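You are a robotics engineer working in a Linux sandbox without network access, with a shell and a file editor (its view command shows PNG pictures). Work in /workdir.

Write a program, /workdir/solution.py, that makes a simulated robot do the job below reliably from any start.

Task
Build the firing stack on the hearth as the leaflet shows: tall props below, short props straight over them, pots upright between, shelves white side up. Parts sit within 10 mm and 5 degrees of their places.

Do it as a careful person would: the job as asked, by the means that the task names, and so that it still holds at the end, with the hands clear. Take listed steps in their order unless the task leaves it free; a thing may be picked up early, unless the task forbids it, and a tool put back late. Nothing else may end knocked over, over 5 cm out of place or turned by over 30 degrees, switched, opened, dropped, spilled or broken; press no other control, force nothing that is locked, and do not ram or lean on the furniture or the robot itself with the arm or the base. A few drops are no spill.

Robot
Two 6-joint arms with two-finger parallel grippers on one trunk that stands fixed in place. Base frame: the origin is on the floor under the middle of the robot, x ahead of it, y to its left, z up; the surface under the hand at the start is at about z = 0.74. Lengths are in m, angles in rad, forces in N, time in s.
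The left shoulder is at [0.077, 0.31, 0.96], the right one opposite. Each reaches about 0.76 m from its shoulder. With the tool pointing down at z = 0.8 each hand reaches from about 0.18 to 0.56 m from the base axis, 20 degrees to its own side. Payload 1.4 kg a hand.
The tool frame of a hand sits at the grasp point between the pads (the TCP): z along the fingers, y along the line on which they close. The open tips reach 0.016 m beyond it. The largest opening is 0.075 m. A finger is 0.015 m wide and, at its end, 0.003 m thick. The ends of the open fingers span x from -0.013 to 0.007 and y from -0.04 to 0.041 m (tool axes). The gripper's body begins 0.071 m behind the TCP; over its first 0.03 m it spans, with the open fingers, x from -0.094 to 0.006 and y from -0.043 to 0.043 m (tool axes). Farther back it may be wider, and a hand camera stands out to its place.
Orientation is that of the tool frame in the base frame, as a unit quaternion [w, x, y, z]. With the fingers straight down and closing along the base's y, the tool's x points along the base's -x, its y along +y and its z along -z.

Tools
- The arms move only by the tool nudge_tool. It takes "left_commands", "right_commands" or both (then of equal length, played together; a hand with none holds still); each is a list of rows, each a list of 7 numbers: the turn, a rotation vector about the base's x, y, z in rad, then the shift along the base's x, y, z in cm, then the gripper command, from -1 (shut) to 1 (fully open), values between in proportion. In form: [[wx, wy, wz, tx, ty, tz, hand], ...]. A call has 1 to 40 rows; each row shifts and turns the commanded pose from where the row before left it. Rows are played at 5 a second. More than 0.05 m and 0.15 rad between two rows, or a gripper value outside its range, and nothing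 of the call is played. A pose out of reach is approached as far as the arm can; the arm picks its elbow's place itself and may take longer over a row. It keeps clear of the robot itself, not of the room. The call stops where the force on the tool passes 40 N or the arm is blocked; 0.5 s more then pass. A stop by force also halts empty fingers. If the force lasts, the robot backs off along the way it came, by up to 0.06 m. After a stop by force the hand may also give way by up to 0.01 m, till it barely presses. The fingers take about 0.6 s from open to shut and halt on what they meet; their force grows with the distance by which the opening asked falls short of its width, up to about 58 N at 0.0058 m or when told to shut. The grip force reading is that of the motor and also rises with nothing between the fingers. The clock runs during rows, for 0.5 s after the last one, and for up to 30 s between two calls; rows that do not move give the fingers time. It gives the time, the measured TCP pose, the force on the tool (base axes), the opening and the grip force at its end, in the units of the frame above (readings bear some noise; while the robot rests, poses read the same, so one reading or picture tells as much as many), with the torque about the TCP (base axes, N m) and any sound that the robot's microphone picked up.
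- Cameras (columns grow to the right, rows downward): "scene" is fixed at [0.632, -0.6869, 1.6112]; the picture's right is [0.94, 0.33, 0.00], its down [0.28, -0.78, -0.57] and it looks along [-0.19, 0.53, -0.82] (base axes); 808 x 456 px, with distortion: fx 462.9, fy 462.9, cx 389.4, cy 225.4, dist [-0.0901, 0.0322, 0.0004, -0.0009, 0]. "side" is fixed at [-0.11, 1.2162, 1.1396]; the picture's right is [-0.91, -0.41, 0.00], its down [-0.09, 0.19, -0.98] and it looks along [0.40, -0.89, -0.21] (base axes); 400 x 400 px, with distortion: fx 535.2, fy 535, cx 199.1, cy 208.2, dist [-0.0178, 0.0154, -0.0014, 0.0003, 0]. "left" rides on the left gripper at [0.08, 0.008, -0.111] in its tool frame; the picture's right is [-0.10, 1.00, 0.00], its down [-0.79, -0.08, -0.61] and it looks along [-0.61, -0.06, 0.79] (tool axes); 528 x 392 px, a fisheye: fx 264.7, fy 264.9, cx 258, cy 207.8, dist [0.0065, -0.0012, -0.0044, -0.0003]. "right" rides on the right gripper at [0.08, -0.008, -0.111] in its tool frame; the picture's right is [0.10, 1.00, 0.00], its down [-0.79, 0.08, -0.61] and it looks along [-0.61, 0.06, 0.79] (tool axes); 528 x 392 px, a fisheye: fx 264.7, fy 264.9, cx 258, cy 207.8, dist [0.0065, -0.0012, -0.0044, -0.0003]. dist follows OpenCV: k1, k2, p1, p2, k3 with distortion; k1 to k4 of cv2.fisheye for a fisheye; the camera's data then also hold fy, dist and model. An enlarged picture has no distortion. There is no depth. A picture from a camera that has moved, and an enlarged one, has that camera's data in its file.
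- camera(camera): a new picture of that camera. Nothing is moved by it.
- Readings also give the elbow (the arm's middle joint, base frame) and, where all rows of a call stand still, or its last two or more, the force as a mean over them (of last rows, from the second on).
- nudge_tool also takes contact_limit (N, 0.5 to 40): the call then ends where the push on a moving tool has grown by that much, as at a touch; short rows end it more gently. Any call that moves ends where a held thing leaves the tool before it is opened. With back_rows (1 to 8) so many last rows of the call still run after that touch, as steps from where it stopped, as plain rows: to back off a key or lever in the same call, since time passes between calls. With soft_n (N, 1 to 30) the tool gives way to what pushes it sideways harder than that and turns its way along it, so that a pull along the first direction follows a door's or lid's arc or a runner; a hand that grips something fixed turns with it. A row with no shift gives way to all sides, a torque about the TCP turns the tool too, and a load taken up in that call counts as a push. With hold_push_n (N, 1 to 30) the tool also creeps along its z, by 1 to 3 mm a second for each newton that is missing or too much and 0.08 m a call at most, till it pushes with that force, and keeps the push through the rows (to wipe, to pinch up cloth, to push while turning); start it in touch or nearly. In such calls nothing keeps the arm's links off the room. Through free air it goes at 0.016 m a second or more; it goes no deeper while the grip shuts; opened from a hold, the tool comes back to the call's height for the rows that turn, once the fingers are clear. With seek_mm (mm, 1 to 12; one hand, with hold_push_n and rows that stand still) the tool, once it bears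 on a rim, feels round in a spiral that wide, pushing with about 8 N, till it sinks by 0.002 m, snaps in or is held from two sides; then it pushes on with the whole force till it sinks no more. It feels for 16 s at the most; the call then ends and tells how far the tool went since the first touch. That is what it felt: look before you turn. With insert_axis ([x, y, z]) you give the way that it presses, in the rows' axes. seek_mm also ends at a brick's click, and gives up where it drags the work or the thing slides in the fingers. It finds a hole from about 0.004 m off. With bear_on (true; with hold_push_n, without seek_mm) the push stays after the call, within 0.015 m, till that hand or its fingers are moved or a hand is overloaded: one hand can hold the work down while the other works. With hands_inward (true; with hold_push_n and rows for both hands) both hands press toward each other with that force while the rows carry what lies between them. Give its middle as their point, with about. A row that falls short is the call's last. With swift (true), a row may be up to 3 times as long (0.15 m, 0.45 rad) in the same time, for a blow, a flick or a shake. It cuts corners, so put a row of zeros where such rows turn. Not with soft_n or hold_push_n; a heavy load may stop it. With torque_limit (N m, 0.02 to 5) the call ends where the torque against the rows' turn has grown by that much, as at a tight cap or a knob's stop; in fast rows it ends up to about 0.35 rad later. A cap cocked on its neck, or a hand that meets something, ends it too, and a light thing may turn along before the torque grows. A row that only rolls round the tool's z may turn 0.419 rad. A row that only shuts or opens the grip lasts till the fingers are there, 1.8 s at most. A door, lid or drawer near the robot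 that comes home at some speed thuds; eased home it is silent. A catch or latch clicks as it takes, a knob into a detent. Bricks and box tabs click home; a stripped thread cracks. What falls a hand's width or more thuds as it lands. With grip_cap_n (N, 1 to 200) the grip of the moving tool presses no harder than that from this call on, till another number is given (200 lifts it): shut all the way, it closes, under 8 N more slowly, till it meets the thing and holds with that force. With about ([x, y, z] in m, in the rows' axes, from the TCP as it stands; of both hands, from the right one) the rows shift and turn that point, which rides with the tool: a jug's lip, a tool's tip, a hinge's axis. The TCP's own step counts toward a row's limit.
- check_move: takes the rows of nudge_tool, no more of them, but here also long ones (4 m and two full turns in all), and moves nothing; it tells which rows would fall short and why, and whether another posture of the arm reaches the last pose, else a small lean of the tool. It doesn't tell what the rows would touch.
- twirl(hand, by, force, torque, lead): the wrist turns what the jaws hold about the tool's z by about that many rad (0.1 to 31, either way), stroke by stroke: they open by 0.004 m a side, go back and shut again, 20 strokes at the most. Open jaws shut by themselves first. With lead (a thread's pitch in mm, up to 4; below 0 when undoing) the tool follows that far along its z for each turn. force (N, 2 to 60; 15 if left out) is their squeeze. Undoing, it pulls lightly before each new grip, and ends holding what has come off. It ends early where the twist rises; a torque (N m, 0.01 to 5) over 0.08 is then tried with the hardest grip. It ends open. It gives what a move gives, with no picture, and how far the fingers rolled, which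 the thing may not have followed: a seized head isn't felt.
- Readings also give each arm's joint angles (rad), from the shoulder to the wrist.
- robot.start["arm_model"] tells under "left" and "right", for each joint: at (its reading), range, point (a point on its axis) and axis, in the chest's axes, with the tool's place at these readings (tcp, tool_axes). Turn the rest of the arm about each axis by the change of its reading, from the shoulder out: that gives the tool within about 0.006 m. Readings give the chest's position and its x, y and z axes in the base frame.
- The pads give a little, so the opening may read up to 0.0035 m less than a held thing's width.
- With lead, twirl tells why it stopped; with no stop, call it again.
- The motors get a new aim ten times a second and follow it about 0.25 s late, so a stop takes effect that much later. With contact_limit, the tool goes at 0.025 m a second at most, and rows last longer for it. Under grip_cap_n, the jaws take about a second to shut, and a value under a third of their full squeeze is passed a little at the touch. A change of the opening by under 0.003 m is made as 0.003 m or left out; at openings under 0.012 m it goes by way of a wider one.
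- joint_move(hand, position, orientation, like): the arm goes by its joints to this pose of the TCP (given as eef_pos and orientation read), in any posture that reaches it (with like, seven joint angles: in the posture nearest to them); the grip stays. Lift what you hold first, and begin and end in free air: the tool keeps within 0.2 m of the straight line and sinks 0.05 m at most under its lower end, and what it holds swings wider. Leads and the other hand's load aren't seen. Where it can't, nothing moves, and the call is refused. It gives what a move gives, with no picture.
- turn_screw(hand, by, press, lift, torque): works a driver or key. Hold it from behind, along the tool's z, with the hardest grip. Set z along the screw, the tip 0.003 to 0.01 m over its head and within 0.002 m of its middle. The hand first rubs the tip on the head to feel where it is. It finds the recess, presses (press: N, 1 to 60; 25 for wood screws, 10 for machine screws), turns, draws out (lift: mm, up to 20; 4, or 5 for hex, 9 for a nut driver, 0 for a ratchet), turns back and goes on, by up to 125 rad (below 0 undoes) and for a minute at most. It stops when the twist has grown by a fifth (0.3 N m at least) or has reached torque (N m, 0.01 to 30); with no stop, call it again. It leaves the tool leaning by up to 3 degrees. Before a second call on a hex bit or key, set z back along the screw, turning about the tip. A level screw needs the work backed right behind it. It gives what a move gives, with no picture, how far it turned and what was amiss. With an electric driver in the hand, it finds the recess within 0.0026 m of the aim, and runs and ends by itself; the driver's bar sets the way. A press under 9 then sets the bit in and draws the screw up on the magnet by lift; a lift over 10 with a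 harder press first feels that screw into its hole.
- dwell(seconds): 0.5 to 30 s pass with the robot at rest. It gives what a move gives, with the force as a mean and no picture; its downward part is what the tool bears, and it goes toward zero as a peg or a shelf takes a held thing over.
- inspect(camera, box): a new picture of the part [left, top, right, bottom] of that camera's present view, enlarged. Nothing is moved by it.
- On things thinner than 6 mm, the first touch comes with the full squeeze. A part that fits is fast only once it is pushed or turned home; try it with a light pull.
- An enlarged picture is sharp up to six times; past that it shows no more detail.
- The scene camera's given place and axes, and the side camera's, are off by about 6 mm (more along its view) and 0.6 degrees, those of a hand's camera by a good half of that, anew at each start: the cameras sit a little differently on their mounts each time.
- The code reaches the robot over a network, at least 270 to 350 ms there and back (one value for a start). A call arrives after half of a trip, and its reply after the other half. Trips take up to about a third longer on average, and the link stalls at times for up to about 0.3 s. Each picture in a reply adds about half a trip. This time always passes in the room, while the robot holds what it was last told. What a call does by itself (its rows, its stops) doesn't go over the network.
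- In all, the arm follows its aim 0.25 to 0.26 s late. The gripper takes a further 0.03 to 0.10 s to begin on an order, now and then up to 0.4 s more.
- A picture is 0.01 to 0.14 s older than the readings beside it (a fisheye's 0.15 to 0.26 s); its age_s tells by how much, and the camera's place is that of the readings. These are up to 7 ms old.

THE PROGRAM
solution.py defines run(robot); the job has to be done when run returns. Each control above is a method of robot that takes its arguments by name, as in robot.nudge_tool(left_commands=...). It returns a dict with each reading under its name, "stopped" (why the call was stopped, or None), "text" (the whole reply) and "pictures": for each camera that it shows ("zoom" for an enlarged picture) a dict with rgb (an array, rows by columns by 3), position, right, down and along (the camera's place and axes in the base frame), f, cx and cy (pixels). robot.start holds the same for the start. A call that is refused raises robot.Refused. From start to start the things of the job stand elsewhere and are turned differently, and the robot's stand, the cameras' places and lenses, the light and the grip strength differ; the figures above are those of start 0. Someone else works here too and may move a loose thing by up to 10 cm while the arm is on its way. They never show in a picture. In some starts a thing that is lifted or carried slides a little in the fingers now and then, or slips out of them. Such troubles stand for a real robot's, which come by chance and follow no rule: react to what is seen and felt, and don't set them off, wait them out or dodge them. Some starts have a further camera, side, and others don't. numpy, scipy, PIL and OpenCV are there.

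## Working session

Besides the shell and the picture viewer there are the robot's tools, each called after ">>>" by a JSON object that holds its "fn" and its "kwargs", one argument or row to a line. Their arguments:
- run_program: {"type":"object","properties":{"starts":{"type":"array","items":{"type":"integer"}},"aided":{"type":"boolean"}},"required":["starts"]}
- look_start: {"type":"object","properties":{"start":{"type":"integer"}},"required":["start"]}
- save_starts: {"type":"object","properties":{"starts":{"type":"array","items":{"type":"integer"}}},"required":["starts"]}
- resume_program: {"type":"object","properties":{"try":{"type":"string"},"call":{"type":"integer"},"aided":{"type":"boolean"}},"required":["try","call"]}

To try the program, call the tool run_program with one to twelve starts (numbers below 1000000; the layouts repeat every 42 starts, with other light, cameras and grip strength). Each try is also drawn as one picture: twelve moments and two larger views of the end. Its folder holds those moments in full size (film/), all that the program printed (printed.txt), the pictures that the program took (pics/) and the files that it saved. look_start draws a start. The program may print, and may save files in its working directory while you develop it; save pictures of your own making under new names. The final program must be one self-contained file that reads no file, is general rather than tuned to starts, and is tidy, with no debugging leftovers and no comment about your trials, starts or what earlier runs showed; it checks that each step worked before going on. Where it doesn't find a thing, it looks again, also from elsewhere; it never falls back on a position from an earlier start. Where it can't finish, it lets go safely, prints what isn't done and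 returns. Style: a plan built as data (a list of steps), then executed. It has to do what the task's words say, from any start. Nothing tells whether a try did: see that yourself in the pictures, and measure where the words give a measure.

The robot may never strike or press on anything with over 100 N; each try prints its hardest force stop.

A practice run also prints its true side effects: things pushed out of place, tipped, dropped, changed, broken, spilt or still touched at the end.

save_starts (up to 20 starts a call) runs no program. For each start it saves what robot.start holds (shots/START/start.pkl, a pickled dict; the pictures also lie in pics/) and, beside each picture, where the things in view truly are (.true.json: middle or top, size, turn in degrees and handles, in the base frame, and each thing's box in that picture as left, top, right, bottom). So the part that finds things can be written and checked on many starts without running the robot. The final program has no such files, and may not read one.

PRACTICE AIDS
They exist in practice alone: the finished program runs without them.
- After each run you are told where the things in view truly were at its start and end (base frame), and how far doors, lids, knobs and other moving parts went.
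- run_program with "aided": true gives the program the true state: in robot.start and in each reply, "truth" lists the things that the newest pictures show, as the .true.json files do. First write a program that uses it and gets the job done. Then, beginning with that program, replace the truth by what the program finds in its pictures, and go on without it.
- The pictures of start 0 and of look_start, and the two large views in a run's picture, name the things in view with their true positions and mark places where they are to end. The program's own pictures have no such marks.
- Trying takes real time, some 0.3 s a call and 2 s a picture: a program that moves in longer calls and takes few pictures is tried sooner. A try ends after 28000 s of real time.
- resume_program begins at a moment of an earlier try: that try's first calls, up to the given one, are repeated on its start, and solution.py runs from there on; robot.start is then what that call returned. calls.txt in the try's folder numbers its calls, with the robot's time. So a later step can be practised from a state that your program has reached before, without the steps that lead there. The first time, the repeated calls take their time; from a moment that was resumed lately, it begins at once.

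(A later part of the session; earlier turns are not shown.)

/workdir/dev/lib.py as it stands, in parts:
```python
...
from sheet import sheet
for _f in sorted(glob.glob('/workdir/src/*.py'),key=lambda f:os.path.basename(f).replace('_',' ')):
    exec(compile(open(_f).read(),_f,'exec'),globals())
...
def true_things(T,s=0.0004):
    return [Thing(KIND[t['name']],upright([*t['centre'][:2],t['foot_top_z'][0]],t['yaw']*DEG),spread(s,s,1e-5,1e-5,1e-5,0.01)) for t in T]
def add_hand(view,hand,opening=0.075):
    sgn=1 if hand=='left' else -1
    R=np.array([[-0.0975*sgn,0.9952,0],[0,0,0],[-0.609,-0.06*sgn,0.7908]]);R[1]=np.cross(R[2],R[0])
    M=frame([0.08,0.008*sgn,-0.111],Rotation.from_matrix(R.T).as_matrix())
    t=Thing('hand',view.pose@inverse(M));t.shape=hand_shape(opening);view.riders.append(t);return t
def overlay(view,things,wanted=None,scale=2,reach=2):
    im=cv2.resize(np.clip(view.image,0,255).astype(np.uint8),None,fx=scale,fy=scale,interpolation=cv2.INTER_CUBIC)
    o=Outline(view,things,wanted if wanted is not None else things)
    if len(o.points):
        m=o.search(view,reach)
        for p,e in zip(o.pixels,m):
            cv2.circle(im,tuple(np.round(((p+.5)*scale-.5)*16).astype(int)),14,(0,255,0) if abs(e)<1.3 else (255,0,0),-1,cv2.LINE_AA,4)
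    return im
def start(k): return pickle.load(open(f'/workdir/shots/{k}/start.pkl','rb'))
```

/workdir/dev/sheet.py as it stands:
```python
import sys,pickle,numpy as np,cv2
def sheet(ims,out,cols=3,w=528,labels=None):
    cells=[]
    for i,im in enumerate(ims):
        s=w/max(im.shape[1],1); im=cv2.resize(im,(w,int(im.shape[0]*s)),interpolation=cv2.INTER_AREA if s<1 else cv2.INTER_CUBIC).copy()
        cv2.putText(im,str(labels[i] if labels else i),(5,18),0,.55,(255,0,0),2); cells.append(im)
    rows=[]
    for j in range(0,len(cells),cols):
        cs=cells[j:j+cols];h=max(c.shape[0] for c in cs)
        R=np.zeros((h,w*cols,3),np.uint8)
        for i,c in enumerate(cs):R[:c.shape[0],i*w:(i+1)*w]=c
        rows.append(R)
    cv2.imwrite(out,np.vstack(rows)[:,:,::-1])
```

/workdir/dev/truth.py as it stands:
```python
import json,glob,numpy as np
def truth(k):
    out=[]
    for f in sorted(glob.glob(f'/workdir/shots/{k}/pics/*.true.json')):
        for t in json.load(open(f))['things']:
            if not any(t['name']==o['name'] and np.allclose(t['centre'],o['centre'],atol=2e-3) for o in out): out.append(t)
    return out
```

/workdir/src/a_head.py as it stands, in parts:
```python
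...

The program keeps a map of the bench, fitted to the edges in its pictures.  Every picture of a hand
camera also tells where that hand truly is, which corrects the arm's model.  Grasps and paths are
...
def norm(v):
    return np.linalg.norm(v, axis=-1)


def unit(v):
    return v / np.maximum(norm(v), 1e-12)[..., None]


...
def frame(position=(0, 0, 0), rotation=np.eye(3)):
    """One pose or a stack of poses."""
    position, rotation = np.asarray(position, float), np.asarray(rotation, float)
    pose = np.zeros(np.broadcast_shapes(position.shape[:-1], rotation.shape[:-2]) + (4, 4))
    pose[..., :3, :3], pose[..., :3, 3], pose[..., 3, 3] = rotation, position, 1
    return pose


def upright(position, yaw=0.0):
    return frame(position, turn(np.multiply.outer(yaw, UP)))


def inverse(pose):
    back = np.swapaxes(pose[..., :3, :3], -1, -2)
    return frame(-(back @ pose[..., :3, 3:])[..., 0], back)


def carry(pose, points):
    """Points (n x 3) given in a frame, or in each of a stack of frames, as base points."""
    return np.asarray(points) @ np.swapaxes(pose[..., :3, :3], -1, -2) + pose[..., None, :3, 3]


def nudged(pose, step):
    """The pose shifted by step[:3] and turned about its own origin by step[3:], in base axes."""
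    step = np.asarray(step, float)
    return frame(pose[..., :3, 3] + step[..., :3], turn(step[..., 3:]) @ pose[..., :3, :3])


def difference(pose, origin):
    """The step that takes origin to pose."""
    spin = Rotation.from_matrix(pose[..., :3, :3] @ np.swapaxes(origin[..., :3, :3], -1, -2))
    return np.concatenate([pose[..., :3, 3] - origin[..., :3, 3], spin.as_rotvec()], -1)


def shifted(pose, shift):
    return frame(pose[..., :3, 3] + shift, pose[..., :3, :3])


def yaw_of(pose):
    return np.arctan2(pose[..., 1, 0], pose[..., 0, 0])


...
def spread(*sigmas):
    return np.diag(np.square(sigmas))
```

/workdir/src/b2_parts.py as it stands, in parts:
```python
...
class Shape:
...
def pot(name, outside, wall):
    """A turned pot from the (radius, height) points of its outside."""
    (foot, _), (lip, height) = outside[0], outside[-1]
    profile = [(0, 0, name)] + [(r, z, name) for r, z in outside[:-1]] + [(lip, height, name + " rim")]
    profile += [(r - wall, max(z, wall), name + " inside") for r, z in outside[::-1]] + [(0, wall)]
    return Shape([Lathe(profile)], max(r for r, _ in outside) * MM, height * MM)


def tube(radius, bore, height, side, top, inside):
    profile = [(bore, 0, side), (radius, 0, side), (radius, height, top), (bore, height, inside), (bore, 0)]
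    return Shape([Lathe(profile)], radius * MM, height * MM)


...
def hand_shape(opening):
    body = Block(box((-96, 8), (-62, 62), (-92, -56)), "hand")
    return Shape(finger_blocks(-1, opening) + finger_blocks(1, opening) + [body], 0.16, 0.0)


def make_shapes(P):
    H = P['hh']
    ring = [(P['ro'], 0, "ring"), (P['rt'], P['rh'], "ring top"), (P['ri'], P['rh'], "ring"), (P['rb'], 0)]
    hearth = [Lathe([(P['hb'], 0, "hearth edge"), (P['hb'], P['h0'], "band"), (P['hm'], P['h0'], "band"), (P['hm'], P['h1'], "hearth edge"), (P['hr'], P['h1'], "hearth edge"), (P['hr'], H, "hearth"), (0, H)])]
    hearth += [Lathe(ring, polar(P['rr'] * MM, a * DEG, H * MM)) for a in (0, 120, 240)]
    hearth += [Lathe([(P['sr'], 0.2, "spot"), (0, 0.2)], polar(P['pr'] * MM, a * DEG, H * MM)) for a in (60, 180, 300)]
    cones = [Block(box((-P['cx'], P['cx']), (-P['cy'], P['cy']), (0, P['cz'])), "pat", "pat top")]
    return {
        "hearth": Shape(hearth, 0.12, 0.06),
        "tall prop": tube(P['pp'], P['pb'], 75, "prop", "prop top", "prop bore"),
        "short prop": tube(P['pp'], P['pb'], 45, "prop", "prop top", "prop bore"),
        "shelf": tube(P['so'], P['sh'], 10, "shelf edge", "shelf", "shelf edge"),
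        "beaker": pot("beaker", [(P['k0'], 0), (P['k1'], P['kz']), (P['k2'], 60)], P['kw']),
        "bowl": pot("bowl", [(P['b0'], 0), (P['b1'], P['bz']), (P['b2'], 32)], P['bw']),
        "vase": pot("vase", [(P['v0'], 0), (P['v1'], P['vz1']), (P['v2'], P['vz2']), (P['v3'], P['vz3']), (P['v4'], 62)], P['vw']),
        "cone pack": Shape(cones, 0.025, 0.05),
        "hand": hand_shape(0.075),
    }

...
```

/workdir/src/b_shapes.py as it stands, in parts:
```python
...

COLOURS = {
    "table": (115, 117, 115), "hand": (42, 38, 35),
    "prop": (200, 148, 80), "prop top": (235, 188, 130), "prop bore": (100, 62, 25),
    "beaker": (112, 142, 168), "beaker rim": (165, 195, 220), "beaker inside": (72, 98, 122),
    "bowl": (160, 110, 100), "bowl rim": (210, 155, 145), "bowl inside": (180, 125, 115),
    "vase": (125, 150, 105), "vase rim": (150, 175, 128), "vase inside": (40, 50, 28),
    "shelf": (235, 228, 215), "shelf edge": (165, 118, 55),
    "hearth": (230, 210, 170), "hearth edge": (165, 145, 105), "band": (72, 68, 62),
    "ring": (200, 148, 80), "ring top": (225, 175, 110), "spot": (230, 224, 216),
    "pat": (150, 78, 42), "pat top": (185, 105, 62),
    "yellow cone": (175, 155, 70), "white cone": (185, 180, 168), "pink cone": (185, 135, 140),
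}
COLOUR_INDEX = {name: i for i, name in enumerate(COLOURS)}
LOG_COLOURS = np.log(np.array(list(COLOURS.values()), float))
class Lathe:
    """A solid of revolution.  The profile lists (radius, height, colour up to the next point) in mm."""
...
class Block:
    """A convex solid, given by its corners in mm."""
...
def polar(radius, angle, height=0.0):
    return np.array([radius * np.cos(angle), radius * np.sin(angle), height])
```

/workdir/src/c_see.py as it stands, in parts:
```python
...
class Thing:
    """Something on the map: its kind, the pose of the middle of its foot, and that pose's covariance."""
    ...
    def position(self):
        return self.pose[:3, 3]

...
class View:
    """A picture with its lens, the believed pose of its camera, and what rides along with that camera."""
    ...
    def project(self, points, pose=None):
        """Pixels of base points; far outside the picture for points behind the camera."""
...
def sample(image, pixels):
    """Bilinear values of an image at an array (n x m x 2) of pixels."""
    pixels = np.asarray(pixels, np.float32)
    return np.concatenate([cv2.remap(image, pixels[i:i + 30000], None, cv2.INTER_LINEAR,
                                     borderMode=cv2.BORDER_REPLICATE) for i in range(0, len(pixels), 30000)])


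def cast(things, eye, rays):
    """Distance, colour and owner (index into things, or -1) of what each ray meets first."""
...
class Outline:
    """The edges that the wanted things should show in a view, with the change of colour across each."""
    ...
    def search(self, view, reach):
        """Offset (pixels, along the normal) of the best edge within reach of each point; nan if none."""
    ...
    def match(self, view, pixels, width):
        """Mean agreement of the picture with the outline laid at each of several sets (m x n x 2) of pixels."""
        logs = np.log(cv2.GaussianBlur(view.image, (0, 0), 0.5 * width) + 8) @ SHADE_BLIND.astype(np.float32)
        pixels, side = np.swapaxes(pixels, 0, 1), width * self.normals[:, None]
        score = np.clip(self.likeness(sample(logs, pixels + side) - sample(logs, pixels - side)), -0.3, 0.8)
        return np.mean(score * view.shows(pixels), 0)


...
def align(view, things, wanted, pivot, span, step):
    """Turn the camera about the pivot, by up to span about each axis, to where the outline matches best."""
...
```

View /workdir/pics/a.png

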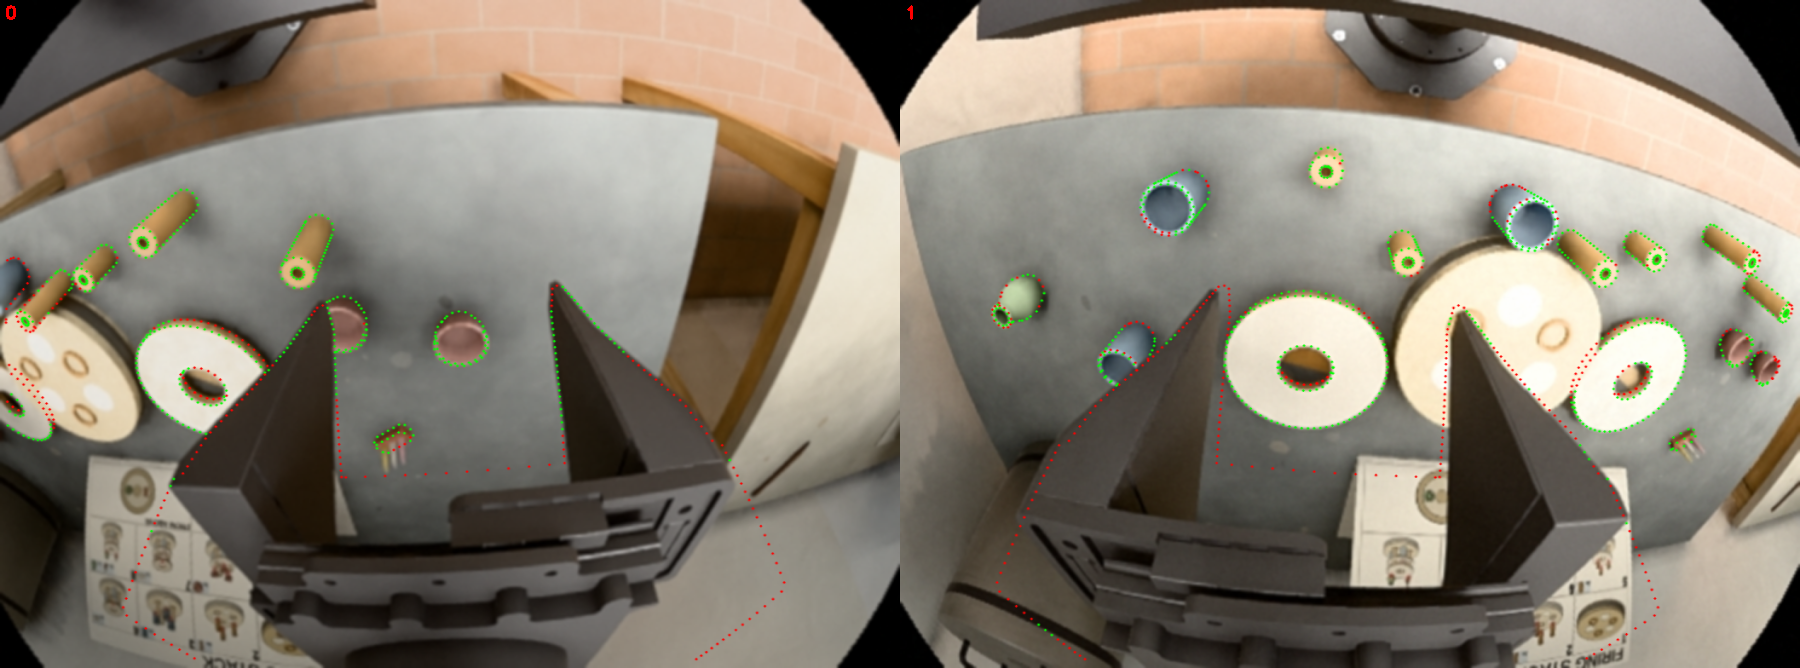

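```bash
cd /workdir/dev; cat > shapefit.py <<'EOF'
import lib
from lib import *
T=true_things(truth(0),0.0003)
hearth=Thing('hearth',upright([.455,0.0,TABLE],0),spread(.02,.02,1e-5,1e-5,1e-5,.3));T.append(hearth)
views=[]
s=start(0)
def ground(v,uv,z):
    from scipy.optimize import least_squares
    return least_squares(lambda p:v.project(np.array([[p[0],p[1],z]]))[0]-uv,[.45,0]).x
v=View(s['pictures']['scene']);v.cov=spread(*[.008]*3,*[.012]*3);align(v,T[:-1],T[:-1],v.pose[:3,3].copy(),1.5*DEG,.25*DEG);fit([v],T[:-1],T[:-1],[4,3,2])
rings=np.array([ground(v,np.array(u),.79) for u in ([406,160],[433,183],[393,188])]);c=rings.mean(0);print(c,norm(rings-c),np.arctan2(*(rings-c).T[::-1])/DEG)
hearth.pose=upright([*c,TABLE],np.arctan2(*(rings[1]-c)[::-1]))
fixed={'scene':v.pose@inverse(v.given)}
v=View(s['pictures']['side']);v.cov=spread(*[.008]*3,*[.012]*3);align(v,T[:-1],T[:-1],v.pose[:3,3].copy(),1.5*DEG,.25*DEG);fit([v],T[:-1],T[:-1],[4,3,2]);fixed['side']=v.pose@inverse(v.given)
for run,sel in(('005',[0,1,2,3,4,5,6,7,8,9,10,11,13]),('007',list(range(5,18)))):
    log=pickle.load(open(f'../runs/{run}_start0/log.pkl','rb'));P=[e for e in log if e[0]=='pic']
    for i in sel:
        _,cam,p,*_=P[i];v=View(p);v.cov=spread(*[.008]*3,*[.03]*3)
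        if cam in fixed: v.pose=fixed[cam]@v.pose; v.cov=spread(*[.002]*3,*[.003]*3)
        else:
            h=add_hand(v,cam)
            if p.get('model'): align(v,T,T,h.position.copy(),8*DEG,DEG)
            else:
                for b in [v,h]: b.pose=last@b.pose
                v.cov=spread(*[.001]*3,*[.003]*3)
        fit([v],T,T,[8,5,3,2]);last=v.pose@inverse(v.given);views.append(v)
P=dict(P0);keys=list(P)
def setshape(P):
    S=make_shapes(P)
    for t in T:t.shape=S[t.kind]
pri=[b.pose for b in views+T]
for it,reach in enumerate([12,12,8,8,5,5,3,3,2,2]):
    setshape(P);O=[Outline(v,T,T,5.) for v in views];M=[o.search(v,reach if v.model is None else min(reach,3)) for o,v in zip(O,views)]
    nb=len(views)+len(T);N=6*nb+len(keys);J=[np.zeros((len(m),N)) for m in M]
    for j,k in enumerate(keys):
        setshape({**P,k:P[k]+1e-6})
        for a,(o,v) in enumerate(zip(O,views)):
            o2=Outline(v,T,T,5.)
            if len(o2.pixels)==len(o.pixels): J[a][:,6*nb+j]=np.clip(np.sum((o2.pixels-o.pixels)*o.normals,1)/1e-6,-30,30)
    for a,(o,v) in enumerate(zip(O,views)):
        g=np.stack([np.sum((v.project(o.points+1e-5*e)-o.pixels)*o.normals,1)/1e-5 for e in np.eye(3)],1)
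        J[a][:,6*a:6*a+6]=-np.c_[g,np.cross(o.points-v.pose[:3,3],g)]
        for k,t in enumerate(T):
            w=o.owners==k;at=6*(len(views)+k);J[a][w,at:at+6]=np.c_[g[w],np.cross(o.points[w]-t.position,g[w])]
    J=np.vstack(J);m=np.concatenate(M);ok=np.isfinite(m);m=np.nan_to_num(m);sg=np.concatenate([np.where(o.clean,1,3)*(1 if v.model is None else 2) for o,v in zip(O,views)])
    A0=np.zeros((N,N));b0=np.zeros(N)
    for i,b in enumerate(views+T):
        K=np.linalg.inv(b.cov);A0[6*i:6*i+6,6*i:6*i+6]=K;b0[6*i:6*i+6]=K@difference(pri[i],b.pose)
    A0[6*nb:,6*nb:]=np.eye(len(keys))/2**2
    x=np.zeros(N)
    for sc in np.geomspace(reach,max(.8,reach/3),5):
        w=ok/(1+((m-J@x)/sc)**2)**2/sg**2;A=A0+J.T@(w[:,None]*J);x=np.linalg.solve(A,b0+J.T@(w*m))
    for i,b in enumerate(views+T):
        new=nudged(b.pose,x[6*i:6*i+6])
        for r in getattr(b,'riders',[]): r.pose=new@inverse(b.pose)@r.pose
        b.pose=new
    for j,k in enumerate(keys):P[k]+=x[6*nb+j]
    print(it,ok.mean(),np.median(np.abs((m-J@x)[ok])))
sd=np.sqrt(np.diag(np.linalg.inv(A)))[6*nb:]
print({k:(round(P[k],2),round(e,2)) for k,e in zip(keys,sd)}.__repr__().replace('np.float64',''))
print(hearth.position,yaw_of(hearth.pose)/DEG)
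setshape(P)
pickle.dump(P,open('P.pkl','wb'))
# colours
acc={}
for v in views:
    uv=np.random.rand(6000,2)*v.size
    if v.model is not None: continue
    rays=unit(np.c_[(uv-v.centre)/v.focal,np.ones(len(uv))])@v.pose[:3,:3].T
    d,c,o=cast(T+v.riders,v.pose[:3,3],rays);px=sample(v.image,uv[:,None])[:,0]
    tb=np.median(px[c==0],0)
    for k in set(c): acc.setdefault(k,[]).append((np.median(px[c==k],0),(c==k).sum(),tb))
for k in sorted(acc):
    a=[x for x in acc[k] if x[1]>4]
    if a: print(list(COLOURS)[k],np.median([x[0] for x in a],0).round(),np.median([x[2] for x in a],0).round(),len(a))
sheet([overlay(views[i],T,scale=1.5) for i in (2,6,7,11,13,17)],'../pics/a.png',cols=3,w=600)
EOF
time python3 shapefit.py
```

```text
[ 0.4435 -0.0095] [0.0533 0.0543 0.0533] [ 120.1097   -0.5268 -121.1497]
0 0.7857960325534079 0.5138242803313624
1 0.9068923037022628 0.4609514069563829
2 0.9147738303242089 0.41401099889558823
3 0.9165815022994379 0.3950230461862723
4 0.9163854040629179 0.36764909212876207
5 0.9142130365659777 0.36805546899301333
6 0.9013538422424204 0.3226875930866048
7 0.8920274216072108 0.31342260125083893
8 0.8618917718708368 0.2645338108333859
9 0.853116290853813 0.26330313289019236
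{'hh': ((40.12), (0.04)), 'ro': ((18.93), (0.04)), 'rt': ((18.02), (0.12)), 'rh': ((4.89), (0.11)), 'ri': ((17.97), (0.14)), 'rb': ((13.19), (0.06)), 'hb': ((107.76), (0.13)), 'h0': ((5.78), (0.14)), 'hm': ((108.45), (0.09)), 'h1': ((26.22), (0.08)), 'hr': ((106.1), (0.07)), 'rr': ((54.0), (0.05)), 'pr': ((54.0), (0.05)), 'sr': ((21.95), (0.03)), 'cx': ((22.27), (0.1)), 'cy': ((9.74), (0.05)), 'cz': ((10.75), (0.07)), 'pp': ((12.42), (0.02)), 'pb': ((4.79), (0.05)), 'so': ((81.5), (0.04)), 'sh': ((26.87), (0.04)), 'k0': ((16.65), (0.11)), 'k1': ((19.99), (0.06)), 'kz': ((5.21), (0.2)), 'k2': ((22.53), (0.03)), 'kw': ((3.13), (0.03)), 'b0': ((14.96), (0.1)), 'b1': ((21.83), (0.1)), 'bz': ((12.21), (0.31)), 'b2': ((24.08), (0.03)), 'bw': ((2.79), (0.04)), 'v0': ((16.31), (0.15)), 'v1': ((23.3), (0.08)), 'vz1': ((16.66), (0.31)), 'v2': ((21.96), (0.11)), 'vz2': ((33.57), (0.38)), 'v3': ((12.27), (0.23)), 'vz3': ((51.63), (0.56)), 'v4': ((13.06), (0.04)), 'vw': ((3.1), (0.05))}
[0.44   0.0003 0.74  ] -0.04605159929356046
table [136. 134. 128.] [136. 134. 128.] 19
hand [39. 31. 20.] [123. 124. 119.] 3
prop [188. 144.  85.] [164. 156. 142.] 10
prop top [236. 207. 178.] [153. 146. 135.] 9
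prop bore [165. 121.  72.] [153. 146. 135.] 7
beaker [ 95. 101.  99.] [145. 140. 131.] 10
beaker rim [186. 206. 215.] [136. 134. 128.] 9
beaker inside [ 84.  98. 108.] [136. 134. 128.] 9
bowl [130.  96.  83.] [149. 147. 140.] 10
bowl rim [232. 181. 162.] [133. 134. 128.] 9
bowl inside [175. 129. 115.] [133. 134. 128.] 9
vase [113. 125.  96.] [137. 132. 124.] 4
vase rim [137. 146. 113.] [123. 119. 112.] 2
vase inside [64. 73. 47.] [137. 132. 124.] 4
shelf [236. 227. 213.] [145. 140. 131.] 10
shelf edge [131.  93.  50.] [145. 140. 131.] 10
hearth [238. 219. 190.] [136. 130. 120.] 7
hearth edge [152. 136. 109.] [136. 130. 120.] 7
band [85. 77. 63.] [155. 148. 135.] 6
ring [210. 162. 108.] [129. 126. 119.] 5
spot [240. 232. 224.] [133. 128. 120.] 6
pat [107.  63.  37.] [173. 170. 162.] 4
pat top [177. 112.  77.] [173. 170. 162.] 4
real	3m30.913s
user	3m36.218s
sys	0m1.284s
```

View /workdir/pics/a.png

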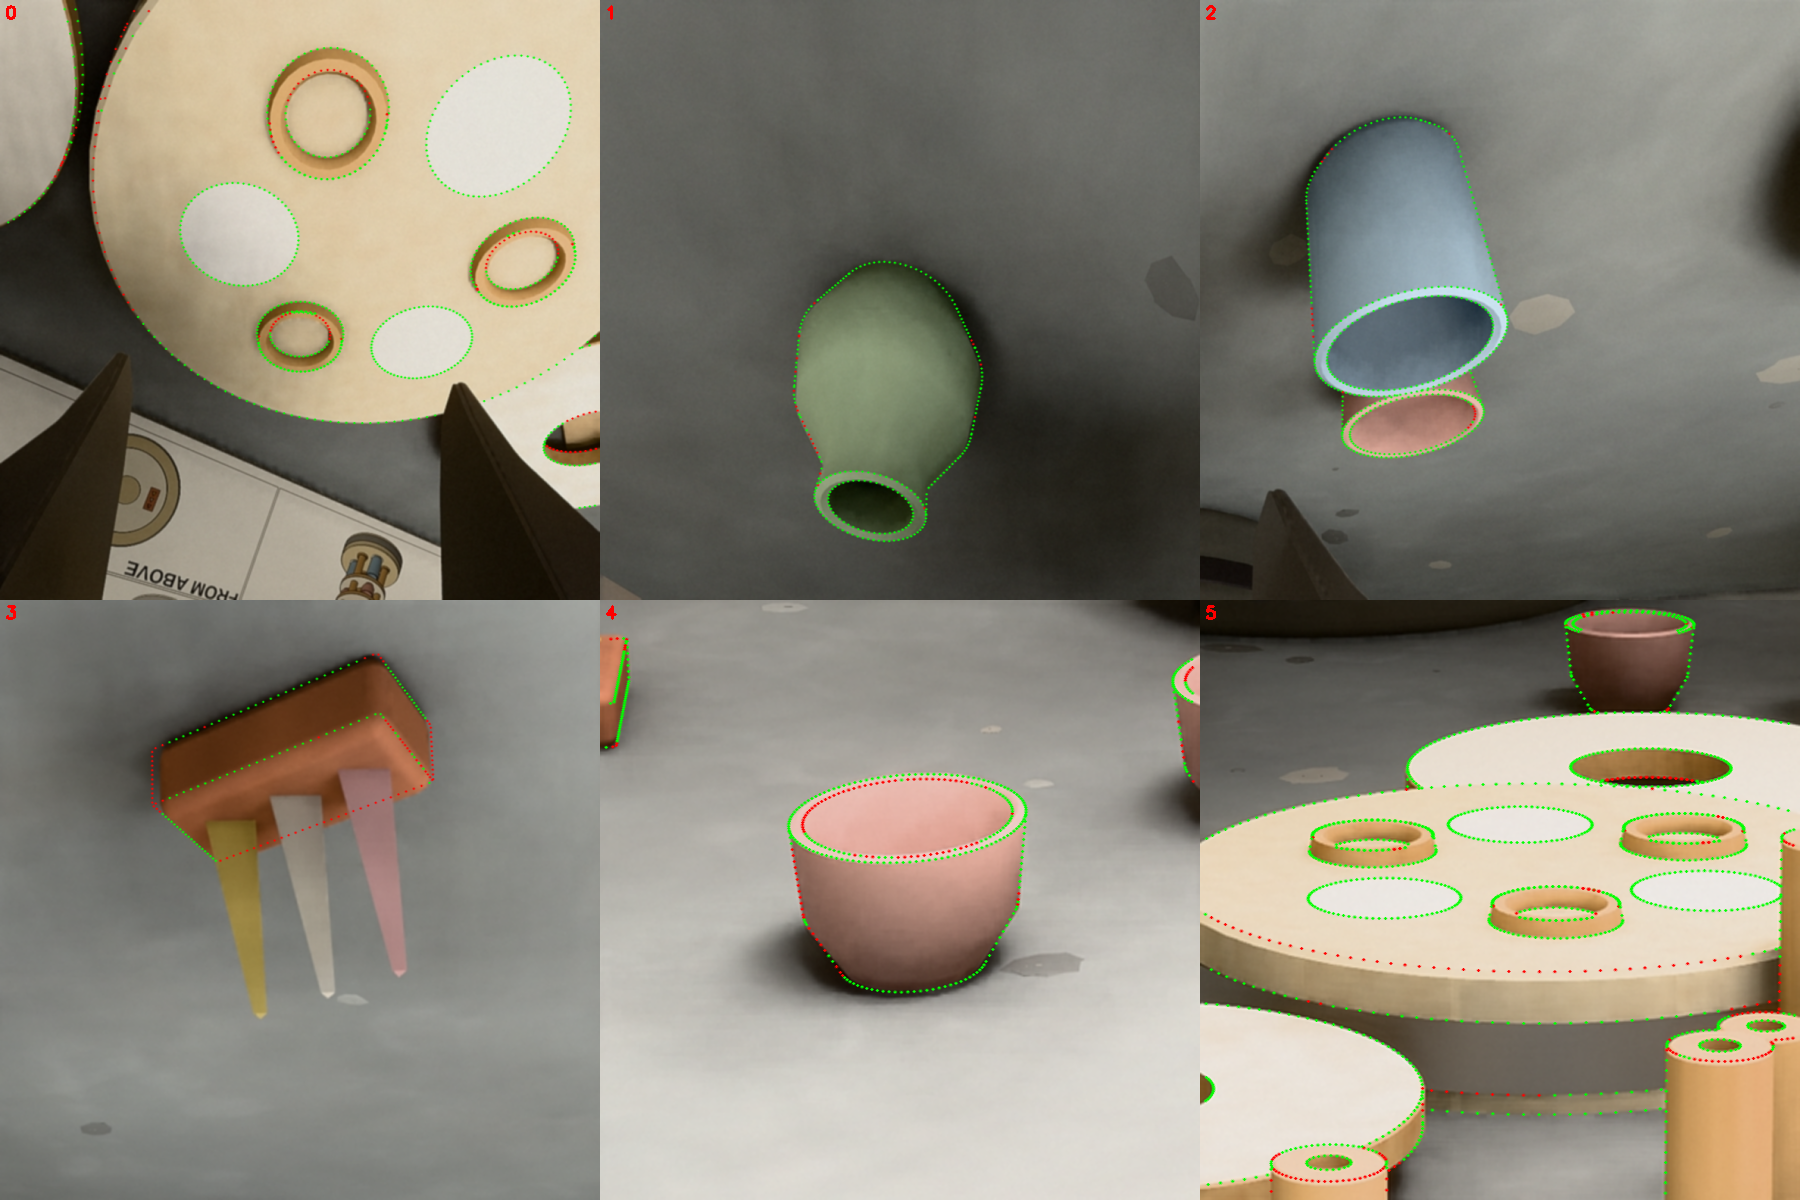

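```bash
cd /workdir; python3 -c "
import sys;sys.path.insert(0,'dev')
from sheet import *
A=[e[2]['rgb'] for e in pickle.load(open('runs/005_start0/log.pkl','rb')) if e[0]=='pic']
B=[e[2]['rgb'] for e in pickle.load(open('runs/007_start0/log.pkl','rb')) if e[0]=='pic']
sheet([A[2][30:170,220:360],A[2][170:290,400:520],B[9][150:260,170:380]],'pics/b.png',w=500)
"
```

```text
(no output)
```

View /workdir/pics/b.png

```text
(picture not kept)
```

```bash
cd /workdir; ls src dev runs; wc -l src/*
```

```text
dev:
P.pkl
base.py
e1.py
e2.py
k0.py
lib.py
shapefit.py
sheet.py
t1.py
truth.py

runs:
003_start0
004_start0
005_start0
006_start0
007_start0

src:
a_head.py
b2_parts.py
b_shapes.py
c_see.py
   88 src/a_head.py
   66 src/b2_parts.py
   95 src/b_shapes.py
  215 src/c_see.py
  464 total
```

```bash
cd /workdir/src; python3 - <<'EOF'
s=open('b2_parts.py').read()
s=s[:s.index('def make_shapes')]+'''HEARTH_HEIGHT = 40 * MM
CIRCLE = 54 * MM                        # rings, white spots and all that stands over them lie on this circle


def hearth_shape():
    """The x axis points to the ring at the back."""
    slab = Lathe([(108, 0, "hearth edge"), (108, 6, "band"), (108, 26, "hearth edge"), (108, 37, "hearth"),
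                  (106, 40, "hearth"), (0, 40)])
    ring = [(19, 0, "ring"), (18, 5, "ring top"), (15, 5, "ring"), (13.3, 0)]
    rings = [Lathe(ring, polar(CIRCLE, a * DEG, HEARTH_HEIGHT)) for a in (0, 120, 240)]
    spots = [Lathe([(22, 0.2, "spot"), (0, 0.2)], polar(CIRCLE, a * DEG, HEARTH_HEIGHT)) for a in (60, 180, 300)]
    return Shape([slab] + rings + spots, 108 * MM, 45 * MM)


def cone_pack_shape():
    """The x axis runs along the clay pat, from the yellow cone to the pink one."""
    pat = Block([(x * (22 - a), y * (10 - b), z) for x in (-1, 1) for y in (-1, 1)
                 for a, b in ((0.3, 2), (2, 0.3)) for z in (0.5, 11.3)], "pat", "pat top")
    cones = [Block([polar(r, a * DEG, z) + (x, 0, 0) for r, z in ((5, 11), (0.8, 50)) for a in (0, 120, 240)], colour)
             for x, colour in ((-13, "yellow cone"), (0, "white cone"), (13, "pink cone"))]
    return Shape([pat] + cones, 24 * MM, 50 * MM)


SHAPES = {
    "hearth": hearth_shape(),
    "tall prop": tube(12.45, 4.8, 75, "prop", "prop top", "prop bore"),
    "short prop": tube(12.45, 4.8, 45, "prop", "prop top", "prop bore"),
    "shelf": tube(81.7, 27, 10, "shelf edge", "shelf", "shelf edge"),
    "beaker": pot("beaker", [(16.7, 0), (20, 5.2), (22.5, 60)], 3.1),
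    "bowl": pot("bowl", [(15, 0), (21.8, 12.2), (24, 32)], 2.8),
    "vase": pot("vase", [(16.3, 0), (23.2, 16.7), (22, 33.6), (12.3, 51.6), (13, 62)], 3.1),
    "cone pack": cone_pack_shape(),
    "hand": hand_shape(0.075),
}
'''
open('b2_parts.py','w').write(s)
s=open('b_shapes.py').read()
a=s.index('COLOURS = {');b=s.index('COLOUR_INDEX')
s=s[:a]+'''COLOURS = {
    "table": (125, 125, 121), "hand": (42, 38, 35),
    "prop": (185, 140, 82), "prop top": (230, 192, 145), "prop bore": (120, 80, 42),
    "beaker": (102, 124, 142), "beaker rim": (172, 198, 218), "beaker inside": (78, 98, 116),
    "bowl": (142, 102, 90), "bowl rim": (218, 168, 153), "bowl inside": (168, 122, 110),
    "vase": (116, 136, 100), "vase rim": (145, 165, 125), "vase inside": (50, 60, 36),
    "shelf": (230, 223, 212), "shelf edge": (145, 104, 54),
    "hearth": (230, 211, 178), "hearth edge": (152, 136, 106), "band": (74, 69, 60),
    "ring": (185, 140, 82), "ring top": (220, 172, 115), "spot": (231, 225, 218),
    "pat": (118, 66, 38), "pat top": (172, 104, 68),
    "yellow cone": (160, 142, 66), "white cone": (172, 166, 154), "pink cone": (172, 128, 132),
}
'''+s[b:]
open('b_shapes.py','w').write(s)
EOF
cat > d_arm.py <<'EOF'


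# -------------------------------------------------------------------------------------- kinematics
# Joints are kept in one form for both arms: heading, shoulder, elbow, wrist pitch, wrist yaw, roll.

UPPER_ARM, FOREARM, FOREARM_BEND, WRIST, SHOULDER_OFFSET = 0.264, 0.2523, 0.2402, 0.074, 0.02
TOOL_OFFSET = np.array([0.044, 0.0, 0.1663])
TOOL_DOWN = np.diag([-1.0, 1.0, -1.0])
JOINT_LOW = np.array([-2.0, -1.536, 0.24, -1.536, -1.536, -2.059])
JOINT_HIGH = np.array([2.0, 2.059, 3.054, 1.536, 1.536, 2.059])


def side_of(hand):
    return 1 if hand == "left" else -1


def shoulder_of(hand):
    return np.array([0.06, 0.3 * side_of(hand), 0.96])


def joints_from(reading, hand):
    q, side = reading[hand + "_joint angles"], side_of(hand)
    return np.array([-side * q[0], q[1], q[3], q[4], side * (q[5] - np.pi / 2), side * q[6]])


def tool_axes(yaw, pitch, roll=0.0):
    """The tool pointing down, then leant forward by pitch and headed to yaw; the camera trails it."""
    angles = np.stack(np.broadcast_arrays(yaw, -np.asarray(pitch), roll), -1)
    return Rotation.from_euler("ZYX", angles.reshape(-1, 3)).as_matrix().reshape(angles.shape + (3,)) @ TOOL_DOWN


def forward(hand, joints):
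    """The tool's pose, and the places of shoulder, elbow, wrist pitch joint and wrist centre."""
    heading, shoulder, elbow, pitch, yaw, roll = np.moveaxis(np.asarray(joints), -1, 0)
    out = np.stack([np.cos(heading), np.sin(heading), 0 * heading], -1)
    places = [shoulder_of(hand) + SHOULDER_OFFSET * out]
    for length, angle in ((UPPER_ARM, shoulder), (FOREARM, shoulder + elbow - FOREARM_BEND),
                          (WRIST, shoulder + elbow + pitch)):
        places.append(places[-1] + length * (np.sin(angle)[..., None] * out + np.cos(angle)[..., None] * UP))
    axes = tool_axes(heading, np.pi - shoulder - elbow - pitch, yaw) @ upright(0 * out, -roll)[..., :3, :3]
    return frame(places[-1] + axes @ TOOL_OFFSET, axes), np.stack(places, -2)


def solve(hand, pose):
    """Joints for a tool pose, and the room (rad) left to the nearest limit: below 0 where it is out of reach."""
    axes = pose[..., :3, :3]
    centre = pose[..., :3, 3] - axes @ TOOL_OFFSET - shoulder_of(hand)
    heading = np.arctan2(centre[..., 1], centre[..., 0])
    local = upright(0 * centre, -heading)[..., :3, :3] @ axes
    lean = np.arctan2(local[..., 0, 2], local[..., 2, 2]) % (2 * np.pi)
    yaw = np.arcsin(np.clip(local[..., 1, 2], -1, 1))
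    roll = np.arctan2(-local[..., 1, 0], local[..., 1, 1])
    out = norm(centre[..., :2]) - SHOULDER_OFFSET - WRIST * np.sin(lean)
    up = centre[..., 2] - WRIST * np.cos(lean)
    cosine = (out ** 2 + up ** 2 - UPPER_ARM ** 2 - FOREARM ** 2) / (2 * UPPER_ARM * FOREARM)
    bend = np.arccos(np.clip(cosine, -1, 1))
    shoulder = np.arctan2(out, up) - np.arctan2(FOREARM * np.sin(bend), UPPER_ARM + FOREARM * np.cos(bend))
    elbow = bend + FOREARM_BEND
    joints = np.stack([heading, shoulder, elbow, lean - shoulder - elbow, yaw, roll], -1)
    room = np.minimum(joints - JOINT_LOW, JOINT_HIGH - joints).min(-1)
    return joints, np.minimum(room, np.where(cosine < 1, 0.4 * bend, 5 * (1 - cosine)))
EOF
cat > ../dev/build.sh <<'EOF'
#!/bin/bash
# usage: build.sh [extra files...]  -> solution.py
cd /workdir
cat $(python3 -c "
import glob,os
print(' '.join(sorted(glob.glob('src/*.py'),key=lambda f:os.path.basename(f).replace('_',' '))))") "$@" > solution.py
python3 -m py_compile solution.py && wc -l solution.py
EOF
chmod +x ../dev/build.sh; cd ../dev; cat > t2.py <<'EOF'
from lib import *
log=pickle.load(open('../runs/005_start0/log.pkl','rb'))
for e in [e for e in log if e[0]=='go'][-12::2]:
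    r=e[-1];h=e[1];j=joints_from(r,h);p,_=forward(h,j);q=r[h+'_orientation']
    m=frame(r[h+'_eef_pos'],Rotation.from_quat([*q[1:],q[0]]).as_matrix())
    print(h,difference(p,m)*1e3,solve(h,m)[0]-j,solve(h,m)[1])
# hearth in all starts (scene camera, truth-aligned)
res=[]
for k in range(42):
    if not os.path.exists(f'../shots/{k}'): continue
    s=start(k);T=true_things(truth(k));vs=[]
    v=View(s['pictures']['scene']);v.cov=spread(*[.008]*3,*[.012]*3);align(v,T,T,v.pose[:3,3].copy(),1.5*DEG,.25*DEG);fit([v],T,T,[4,3,2]);vs=[v]
    dsc=difference(v.pose,v.given)
    for h in HANDS:
        v=View(s['pictures'][h]); hand=add_hand(v,h);align(v,T,T,hand.position.copy(),9*DEG,1*DEG);v.cov=spread(.01,.01,.01,.03,.03,.03);fit([v],T,T,[6,4,3,2]);vs.append(v)
    sh=[t.position for t in T if t.kind=='shelf'];c=np.mean(sh,0)
    H=Thing('hearth',upright([c[0],c[1],TABLE]),spread(.02,.02,1e-5,1e-5,1e-5,.2))
    g=np.array([(x,y,0) for x in np.arange(-.12,.1,.005) for y in np.arange(-.08,.08,.005)]);sc=0
    for v in vs:
        o=Outline(v,T+[H],[H],7)
        if len(o.points)>20: sc=sc+o.match(v,v.project(o.points[None]+g[:,None]),2.5)*len(o.points)
    H.pose=shifted(H.pose,g[np.argmax(sc)])
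    for v in vs:v.cov=spread(*[.001]*3,*[.002]*3)
    sup,_=fit(vs,T+[H],T+[H],[6,5,4,3,2,2])
    res.append([k,*H.position[:2],yaw_of(H.pose)/DEG]);print(k,H.position[:2],round(yaw_of(H.pose)/DEG,1),[sup.get((v,H)) for v in vs],'scene err',(dsc*[1e3,1e3,1e3,57,57,57]).round(1))
np.save('hearths.npy',res)
EOF
python3 t2.py
```

```text
right [ 0.3568 -0.101   0.1008 -0.4552 -0.4516  0.3711] [ 0.0004 -0.0008  0.0014 -0.0004  0.0003 -0.001 ] 0.5348960858334028
right [ 0.1408 -0.0174  0.0363 -0.1842 -0.901   0.0224] [-0.      0.     -0.0002  0.0008  0.0005 -0.0004] 0.6542226610448685
right [ 0.2318 -0.1874  0.4194 -0.7238 -0.9742 -1.7694] [-0.0002  0.0005  0.0008 -0.0001  0.0014  0.0015] 0.7818459004653435
left [ 0.0316 -0.2511 -0.2801  0.4256  0.074   0.441 ] [ 0.0009 -0.0005 -0.0005  0.001  -0.0012 -0.0007] 0.6585009530462267
left [ 0.3045 -0.159   0.2124 -0.41   -1.8693  0.5726] [ 0.0003  0.0003  0.0003  0.0012 -0.0009 -0.0006] 0.43384525069344115
left [ 0.2905  0.1414  0.3525 -1.7968  0.5912 -0.8619] [-0.0015 -0.0002  0.002  -0.0012  0.0018  0.0024] 0.05521312517217214
0 [0.44 0.  ] 0.0 [(299, 274), (271, 251), (275, 239)] scene err [-3.3 -1.2 -0.1  0.1 -0.2 -0. ]
1 [ 0.54   -0.0004] 0.1 [(298, 284), (244, 228), (216, 205)] scene err [-0.1  1.5  5.8  0.2  0.4  0.3]
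2 [0.4398 0.0498] -0.0 [(321, 293), (392, 353), (383, 344)] scene err [ 0.5 -2.9  0.7 -0.1 -0.6  0. ]
3 [ 0.4398 -0.0503] 0.1 [(280, 264), (336, 288), (429, 389)] scene err [-3.9  1.9  2.7  0.2 -0.   0.3]
4 [ 0.4899 -0.0003] -0.0 [(304, 292), (302, 240), (290, 264)] scene err [ 1.3 -8.5  3.   0.3  0.6 -0.6]
5 [0.4899 0.0496] 0.1 [(264, 256), (292, 243), (233, 221)] scene err [ 1.3  3.3  7.1  0.2 -0.1 -0.1]
6 [0.5398 0.1002] 0.3 [(318, 290), (319, 288), (263, 243)] scene err [ 4.5 -3.6  9.2 -0.2 -0.5  0. ]
7 [ 0.5398 -0.0999] 0.3 [(356, 179), (282, 262), (220, 197)] scene err [ 7.9  3.8 -6.5  0.5 -0.1 -0.2]
8 [ 0.3901 -0.0503] -0.0 [(331, 306), (354, 318), (359, 322)] scene err [-1.   2.6  2.4 -0.3 -0.1 -0.3]
9 [ 0.5397 -0.1   ] -0.1 [(322, 301), (250, 230), (268, 245)] scene err [-1.4 -0.5  7.8 -0.1  0.5 -0. ]
10 [0.5898 0.0499] 0.1 [(358, 320), (148, 127), (265, 242)] scene err [-7.3  2.4 -0.6  0.4 -0.2 -0.1]
11 [0.49   0.0499] -0.0 [(334, 303), (291, 262), (225, 197)] scene err [-0.9 -1.4 -0.2  0.9  0.1  1.2]
12 [0.5397 0.0999] 0.1 [(256, 240), (253, 234), (193, 170)] scene err [ 2.  -2.7  2.2 -0.1 -0.3  0.2]
13 [0.44   0.0498] -0.0 [(332, 315), (409, 363), (360, 327)] scene err [-2.1  6.4 12.4  0.3 -0.8  0.1]
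14 [ 0.54   -0.0004] -0.0 [(261, 244), (251, 227), (210, 189)] scene err [-3.1  0.9  3.8 -0.3  0.2  0.1]
15 [0.3898 0.0502] 0.0 [(307, 290), (432, 401), (349, 331)] scene err [ 2.8  0.4 10.3  0.   0.9  0.4]
16 [ 0.54   -0.0503] 0.1 [(299, 288), (251, 238), (222, 194)] scene err [-0.1  8.5  6.1  0.3  0.8 -0.1]
17 [ 0.49   -0.0499] 0.0 [(288, 272), (281, 263), (288, 257)] scene err [-7.5 -4.8 -2.4  0.1 -0.7  0.3]
18 [0.4398 0.0497] -0.1 [(299, 282), (360, 321), (304, 279)] scene err [-0.8  4.1 -1.8  0.1 -0.   0.6]
19 [0.4902 0.0496] 0.0 [(308, 284), (269, 244), (281, 263)] scene err [-2.1 -4.3 -6.3  0.1 -0.3  0. ]
20 [0.4898 0.0499] -0.2 [(315, 70), (241, 220), (211, 181)] scene err [-6.4 -5.5  9.5 -0.5 -0.1 -0.3]
21 [0.4901 0.0497] -0.1 [(326, 300), (312, 283), (260, 236)] scene err [  3.9 -10.2  -5.4   0.   -0.7  -0. ]
22 [0.4898 0.0497] -0.0 [(274, 261), (349, 319), (267, 243)] scene err [-1.7 -4.1  3.7  0.2 -0.1  0.6]
23 [ 0.39   -0.0504] 0.0 [(310, 296), (438, 395), (399, 359)] scene err [ 1.8 -1.8  8.5 -0.7  0.5  0.6]
24 [0.4397 0.0497] -0.1 [(279, 267), (373, 335), (312, 292)] scene err [ 0.3 -0.   7.1  0.5 -0.1 -0.8]
25 [0.4899 0.0998] 0.0 [(248, 239), (276, 260), (242, 217)] scene err [-2.2 -9.6  3.7  0.4 -0.8 -0. ]
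26 [ 0.44 -0.1 ] 0.1 [(305, 278), (323, 292), (303, 277)] scene err [ 3.4 -0.5  9.6 -1.  -0.1  0.6]
27 [ 0.44 -0.05] -0.0 [(317, 298), (347, 284), (353, 305)] scene err [ 0.9  4.3  3.4  0.  -0.   0.3]
28 [0.39   0.0497] -0.2 [(332, 312), (345, 299), (432, 393)] scene err [-3.4 -3.5 -3.1  0.9 -0.2 -0.1]
29 [ 0.4901 -0.05  ] -0.1 [(383, 349), (303, 269), (322, 293)] scene err [-2.4 -0.6  4.2  0.9 -0.   0.2]
30 [ 0.3899 -0.0501] -0.1 [(242, 230), (456, 427), (401, 375)] scene err [1.  0.3 3.8 0.9 0.1 0.1]
31 [0.49   0.0999] 0.1 [(299, 280), (339, 319), (290, 260)] scene err [ 3.3 11.6 12.8  0.3 -0.3 -0.5]
32 [0.4897 0.0499] 0.1 [(249, 241), (298, 262), (234, 204)] scene err [-6.7 -1.1  7.5 -0.1  0.1 -0.2]
33 [0.44   0.0497] -0.1 [(322, 307), (373, 326), (312, 272)] scene err [-4.4  3.2 -4.6 -0.4 -0.5  0. ]
34 [ 0.4399 -0.0503] 0.0 [(305, 284), (310, 289), (359, 324)] scene err [ 2.   7.5 13.1  0.2 -0.2 -0.2]
35 [0.4899 0.0499] -0.1 [(253, 230), (278, 258), (290, 262)] scene err [-0.9  0.2  0.4  0.3  0.2 -0.9]
36 [0.5899 0.0501] -0.2 [(252, 249), (203, 177), (101, 91)] scene err [  1.2 -12.2  -5.4   0.8  -0.1  -0.2]
37 [0.49   0.0498] 0.0 [(294, 286), (321, 296), (292, 273)] scene err [-0.5 -3.5 -1.2  0.1 -0.4  0.5]
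38 [ 0.5399 -0.0002] -0.0 [(321, 309), (190, 164), (272, 257)] scene err [-4.6 -8.   0.9  0.5  0.4  0.3]
39 [ 0.3898 -0.0004] 0.1 [(304, 281), (408, 362), (399, 367)] scene err [ 2.4 -1.2  2.7  0.4  0.  -0.6]
```

```bash
cd /workdir; cat > dev/e3.py <<'EOF'

import pickle
def qpose(r,h):
    q=r[h+'_orientation'];return frame(r[h+'_eef_pos'],Rotation.from_quat([*q[1:],q[0]]).as_matrix())
def run(robot):
    log=[];cmd={h:qpose(robot.start,h) for h in HANDS};rng=np.random.default_rng(1)
    def go(h,T,g=1.):
        d=difference(T,cmd[h]);n=int(max(1,np.ceil(norm(d[:3])/.03),np.ceil(norm(d[3:])/.12)))
        r=robot.nudge_tool(**{h+'_commands':[[*map(float,d[3:]/n),*map(float,d[:3]/n*100),g]]*n+[[0,0,0,0,0,0,g]]*2});cmd[h]=T;return r
    park={h:frame([.25,.48*side_of(h),1.0],tool_axes(.3*side_of(h),.2)) for h in HANDS}
    for h in HANDS: go(h,park[h])
    for h in HANDS:
        n=0
        while n<30:
            p=np.array([rng.uniform(.3,.58),side_of(h)*rng.uniform(-.08,.45),rng.uniform(.88,1.0)]);d=p-shoulder_of(h)
            T=frame(p,tool_axes(np.arctan2(d[1],d[0])+rng.uniform(-1,1),rng.uniform(-.1,.85),rng.uniform(-.15,.15)))
            if n%5 in(3,4): T=nudged(cmd[h],rng.normal(size=6)*[.006,.006,.006,.02,.02,.02])
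            path=nudged(cmd[h],np.linspace(0,1,12)[:,None]*difference(T,cmd[h]))
            cam=carry(T,[[.08,0,-.111]])[0];look=T[:3,:3]@[-.61,0,.79]
            if solve(h,path)[1].min()<.08 or cam[0]<.22 or abs((cam+.25*look)[1])>.42: continue
            r=go(h,T);log.append((h,T,r,robot.camera(camera=h)['pictures'][h]));n+=1
        go(h,park[h])
    if robot.start['left_eef_pos'][1]>.45 and robot.start['right_eef_pos'][2]<1.025:
        for h,p,yaw in(('right',[.56,-.02,.89],0),('left',[.56,.15,.89],0)):
            go(h,frame([.45,p[1],1.0],tool_axes(0,.6)));r=go(h,frame(p,tool_axes(0,.72)))
            log.append(('leaf',robot.camera(camera=h)['pictures'][h]))
            for x in(170,240,310):
                log.append(('leaf',robot.inspect(camera=h,box=[x-65,60,x+65,190])['pictures']['zoom']))
            go(h,frame([.45,p[1],1.0],tool_axes(0,.6)));go(h,park[h])
    pickle.dump(log,open('log.pkl','wb'))
EOF
dev/build.sh dev/e3.py
```

```text
566 solution.py
```

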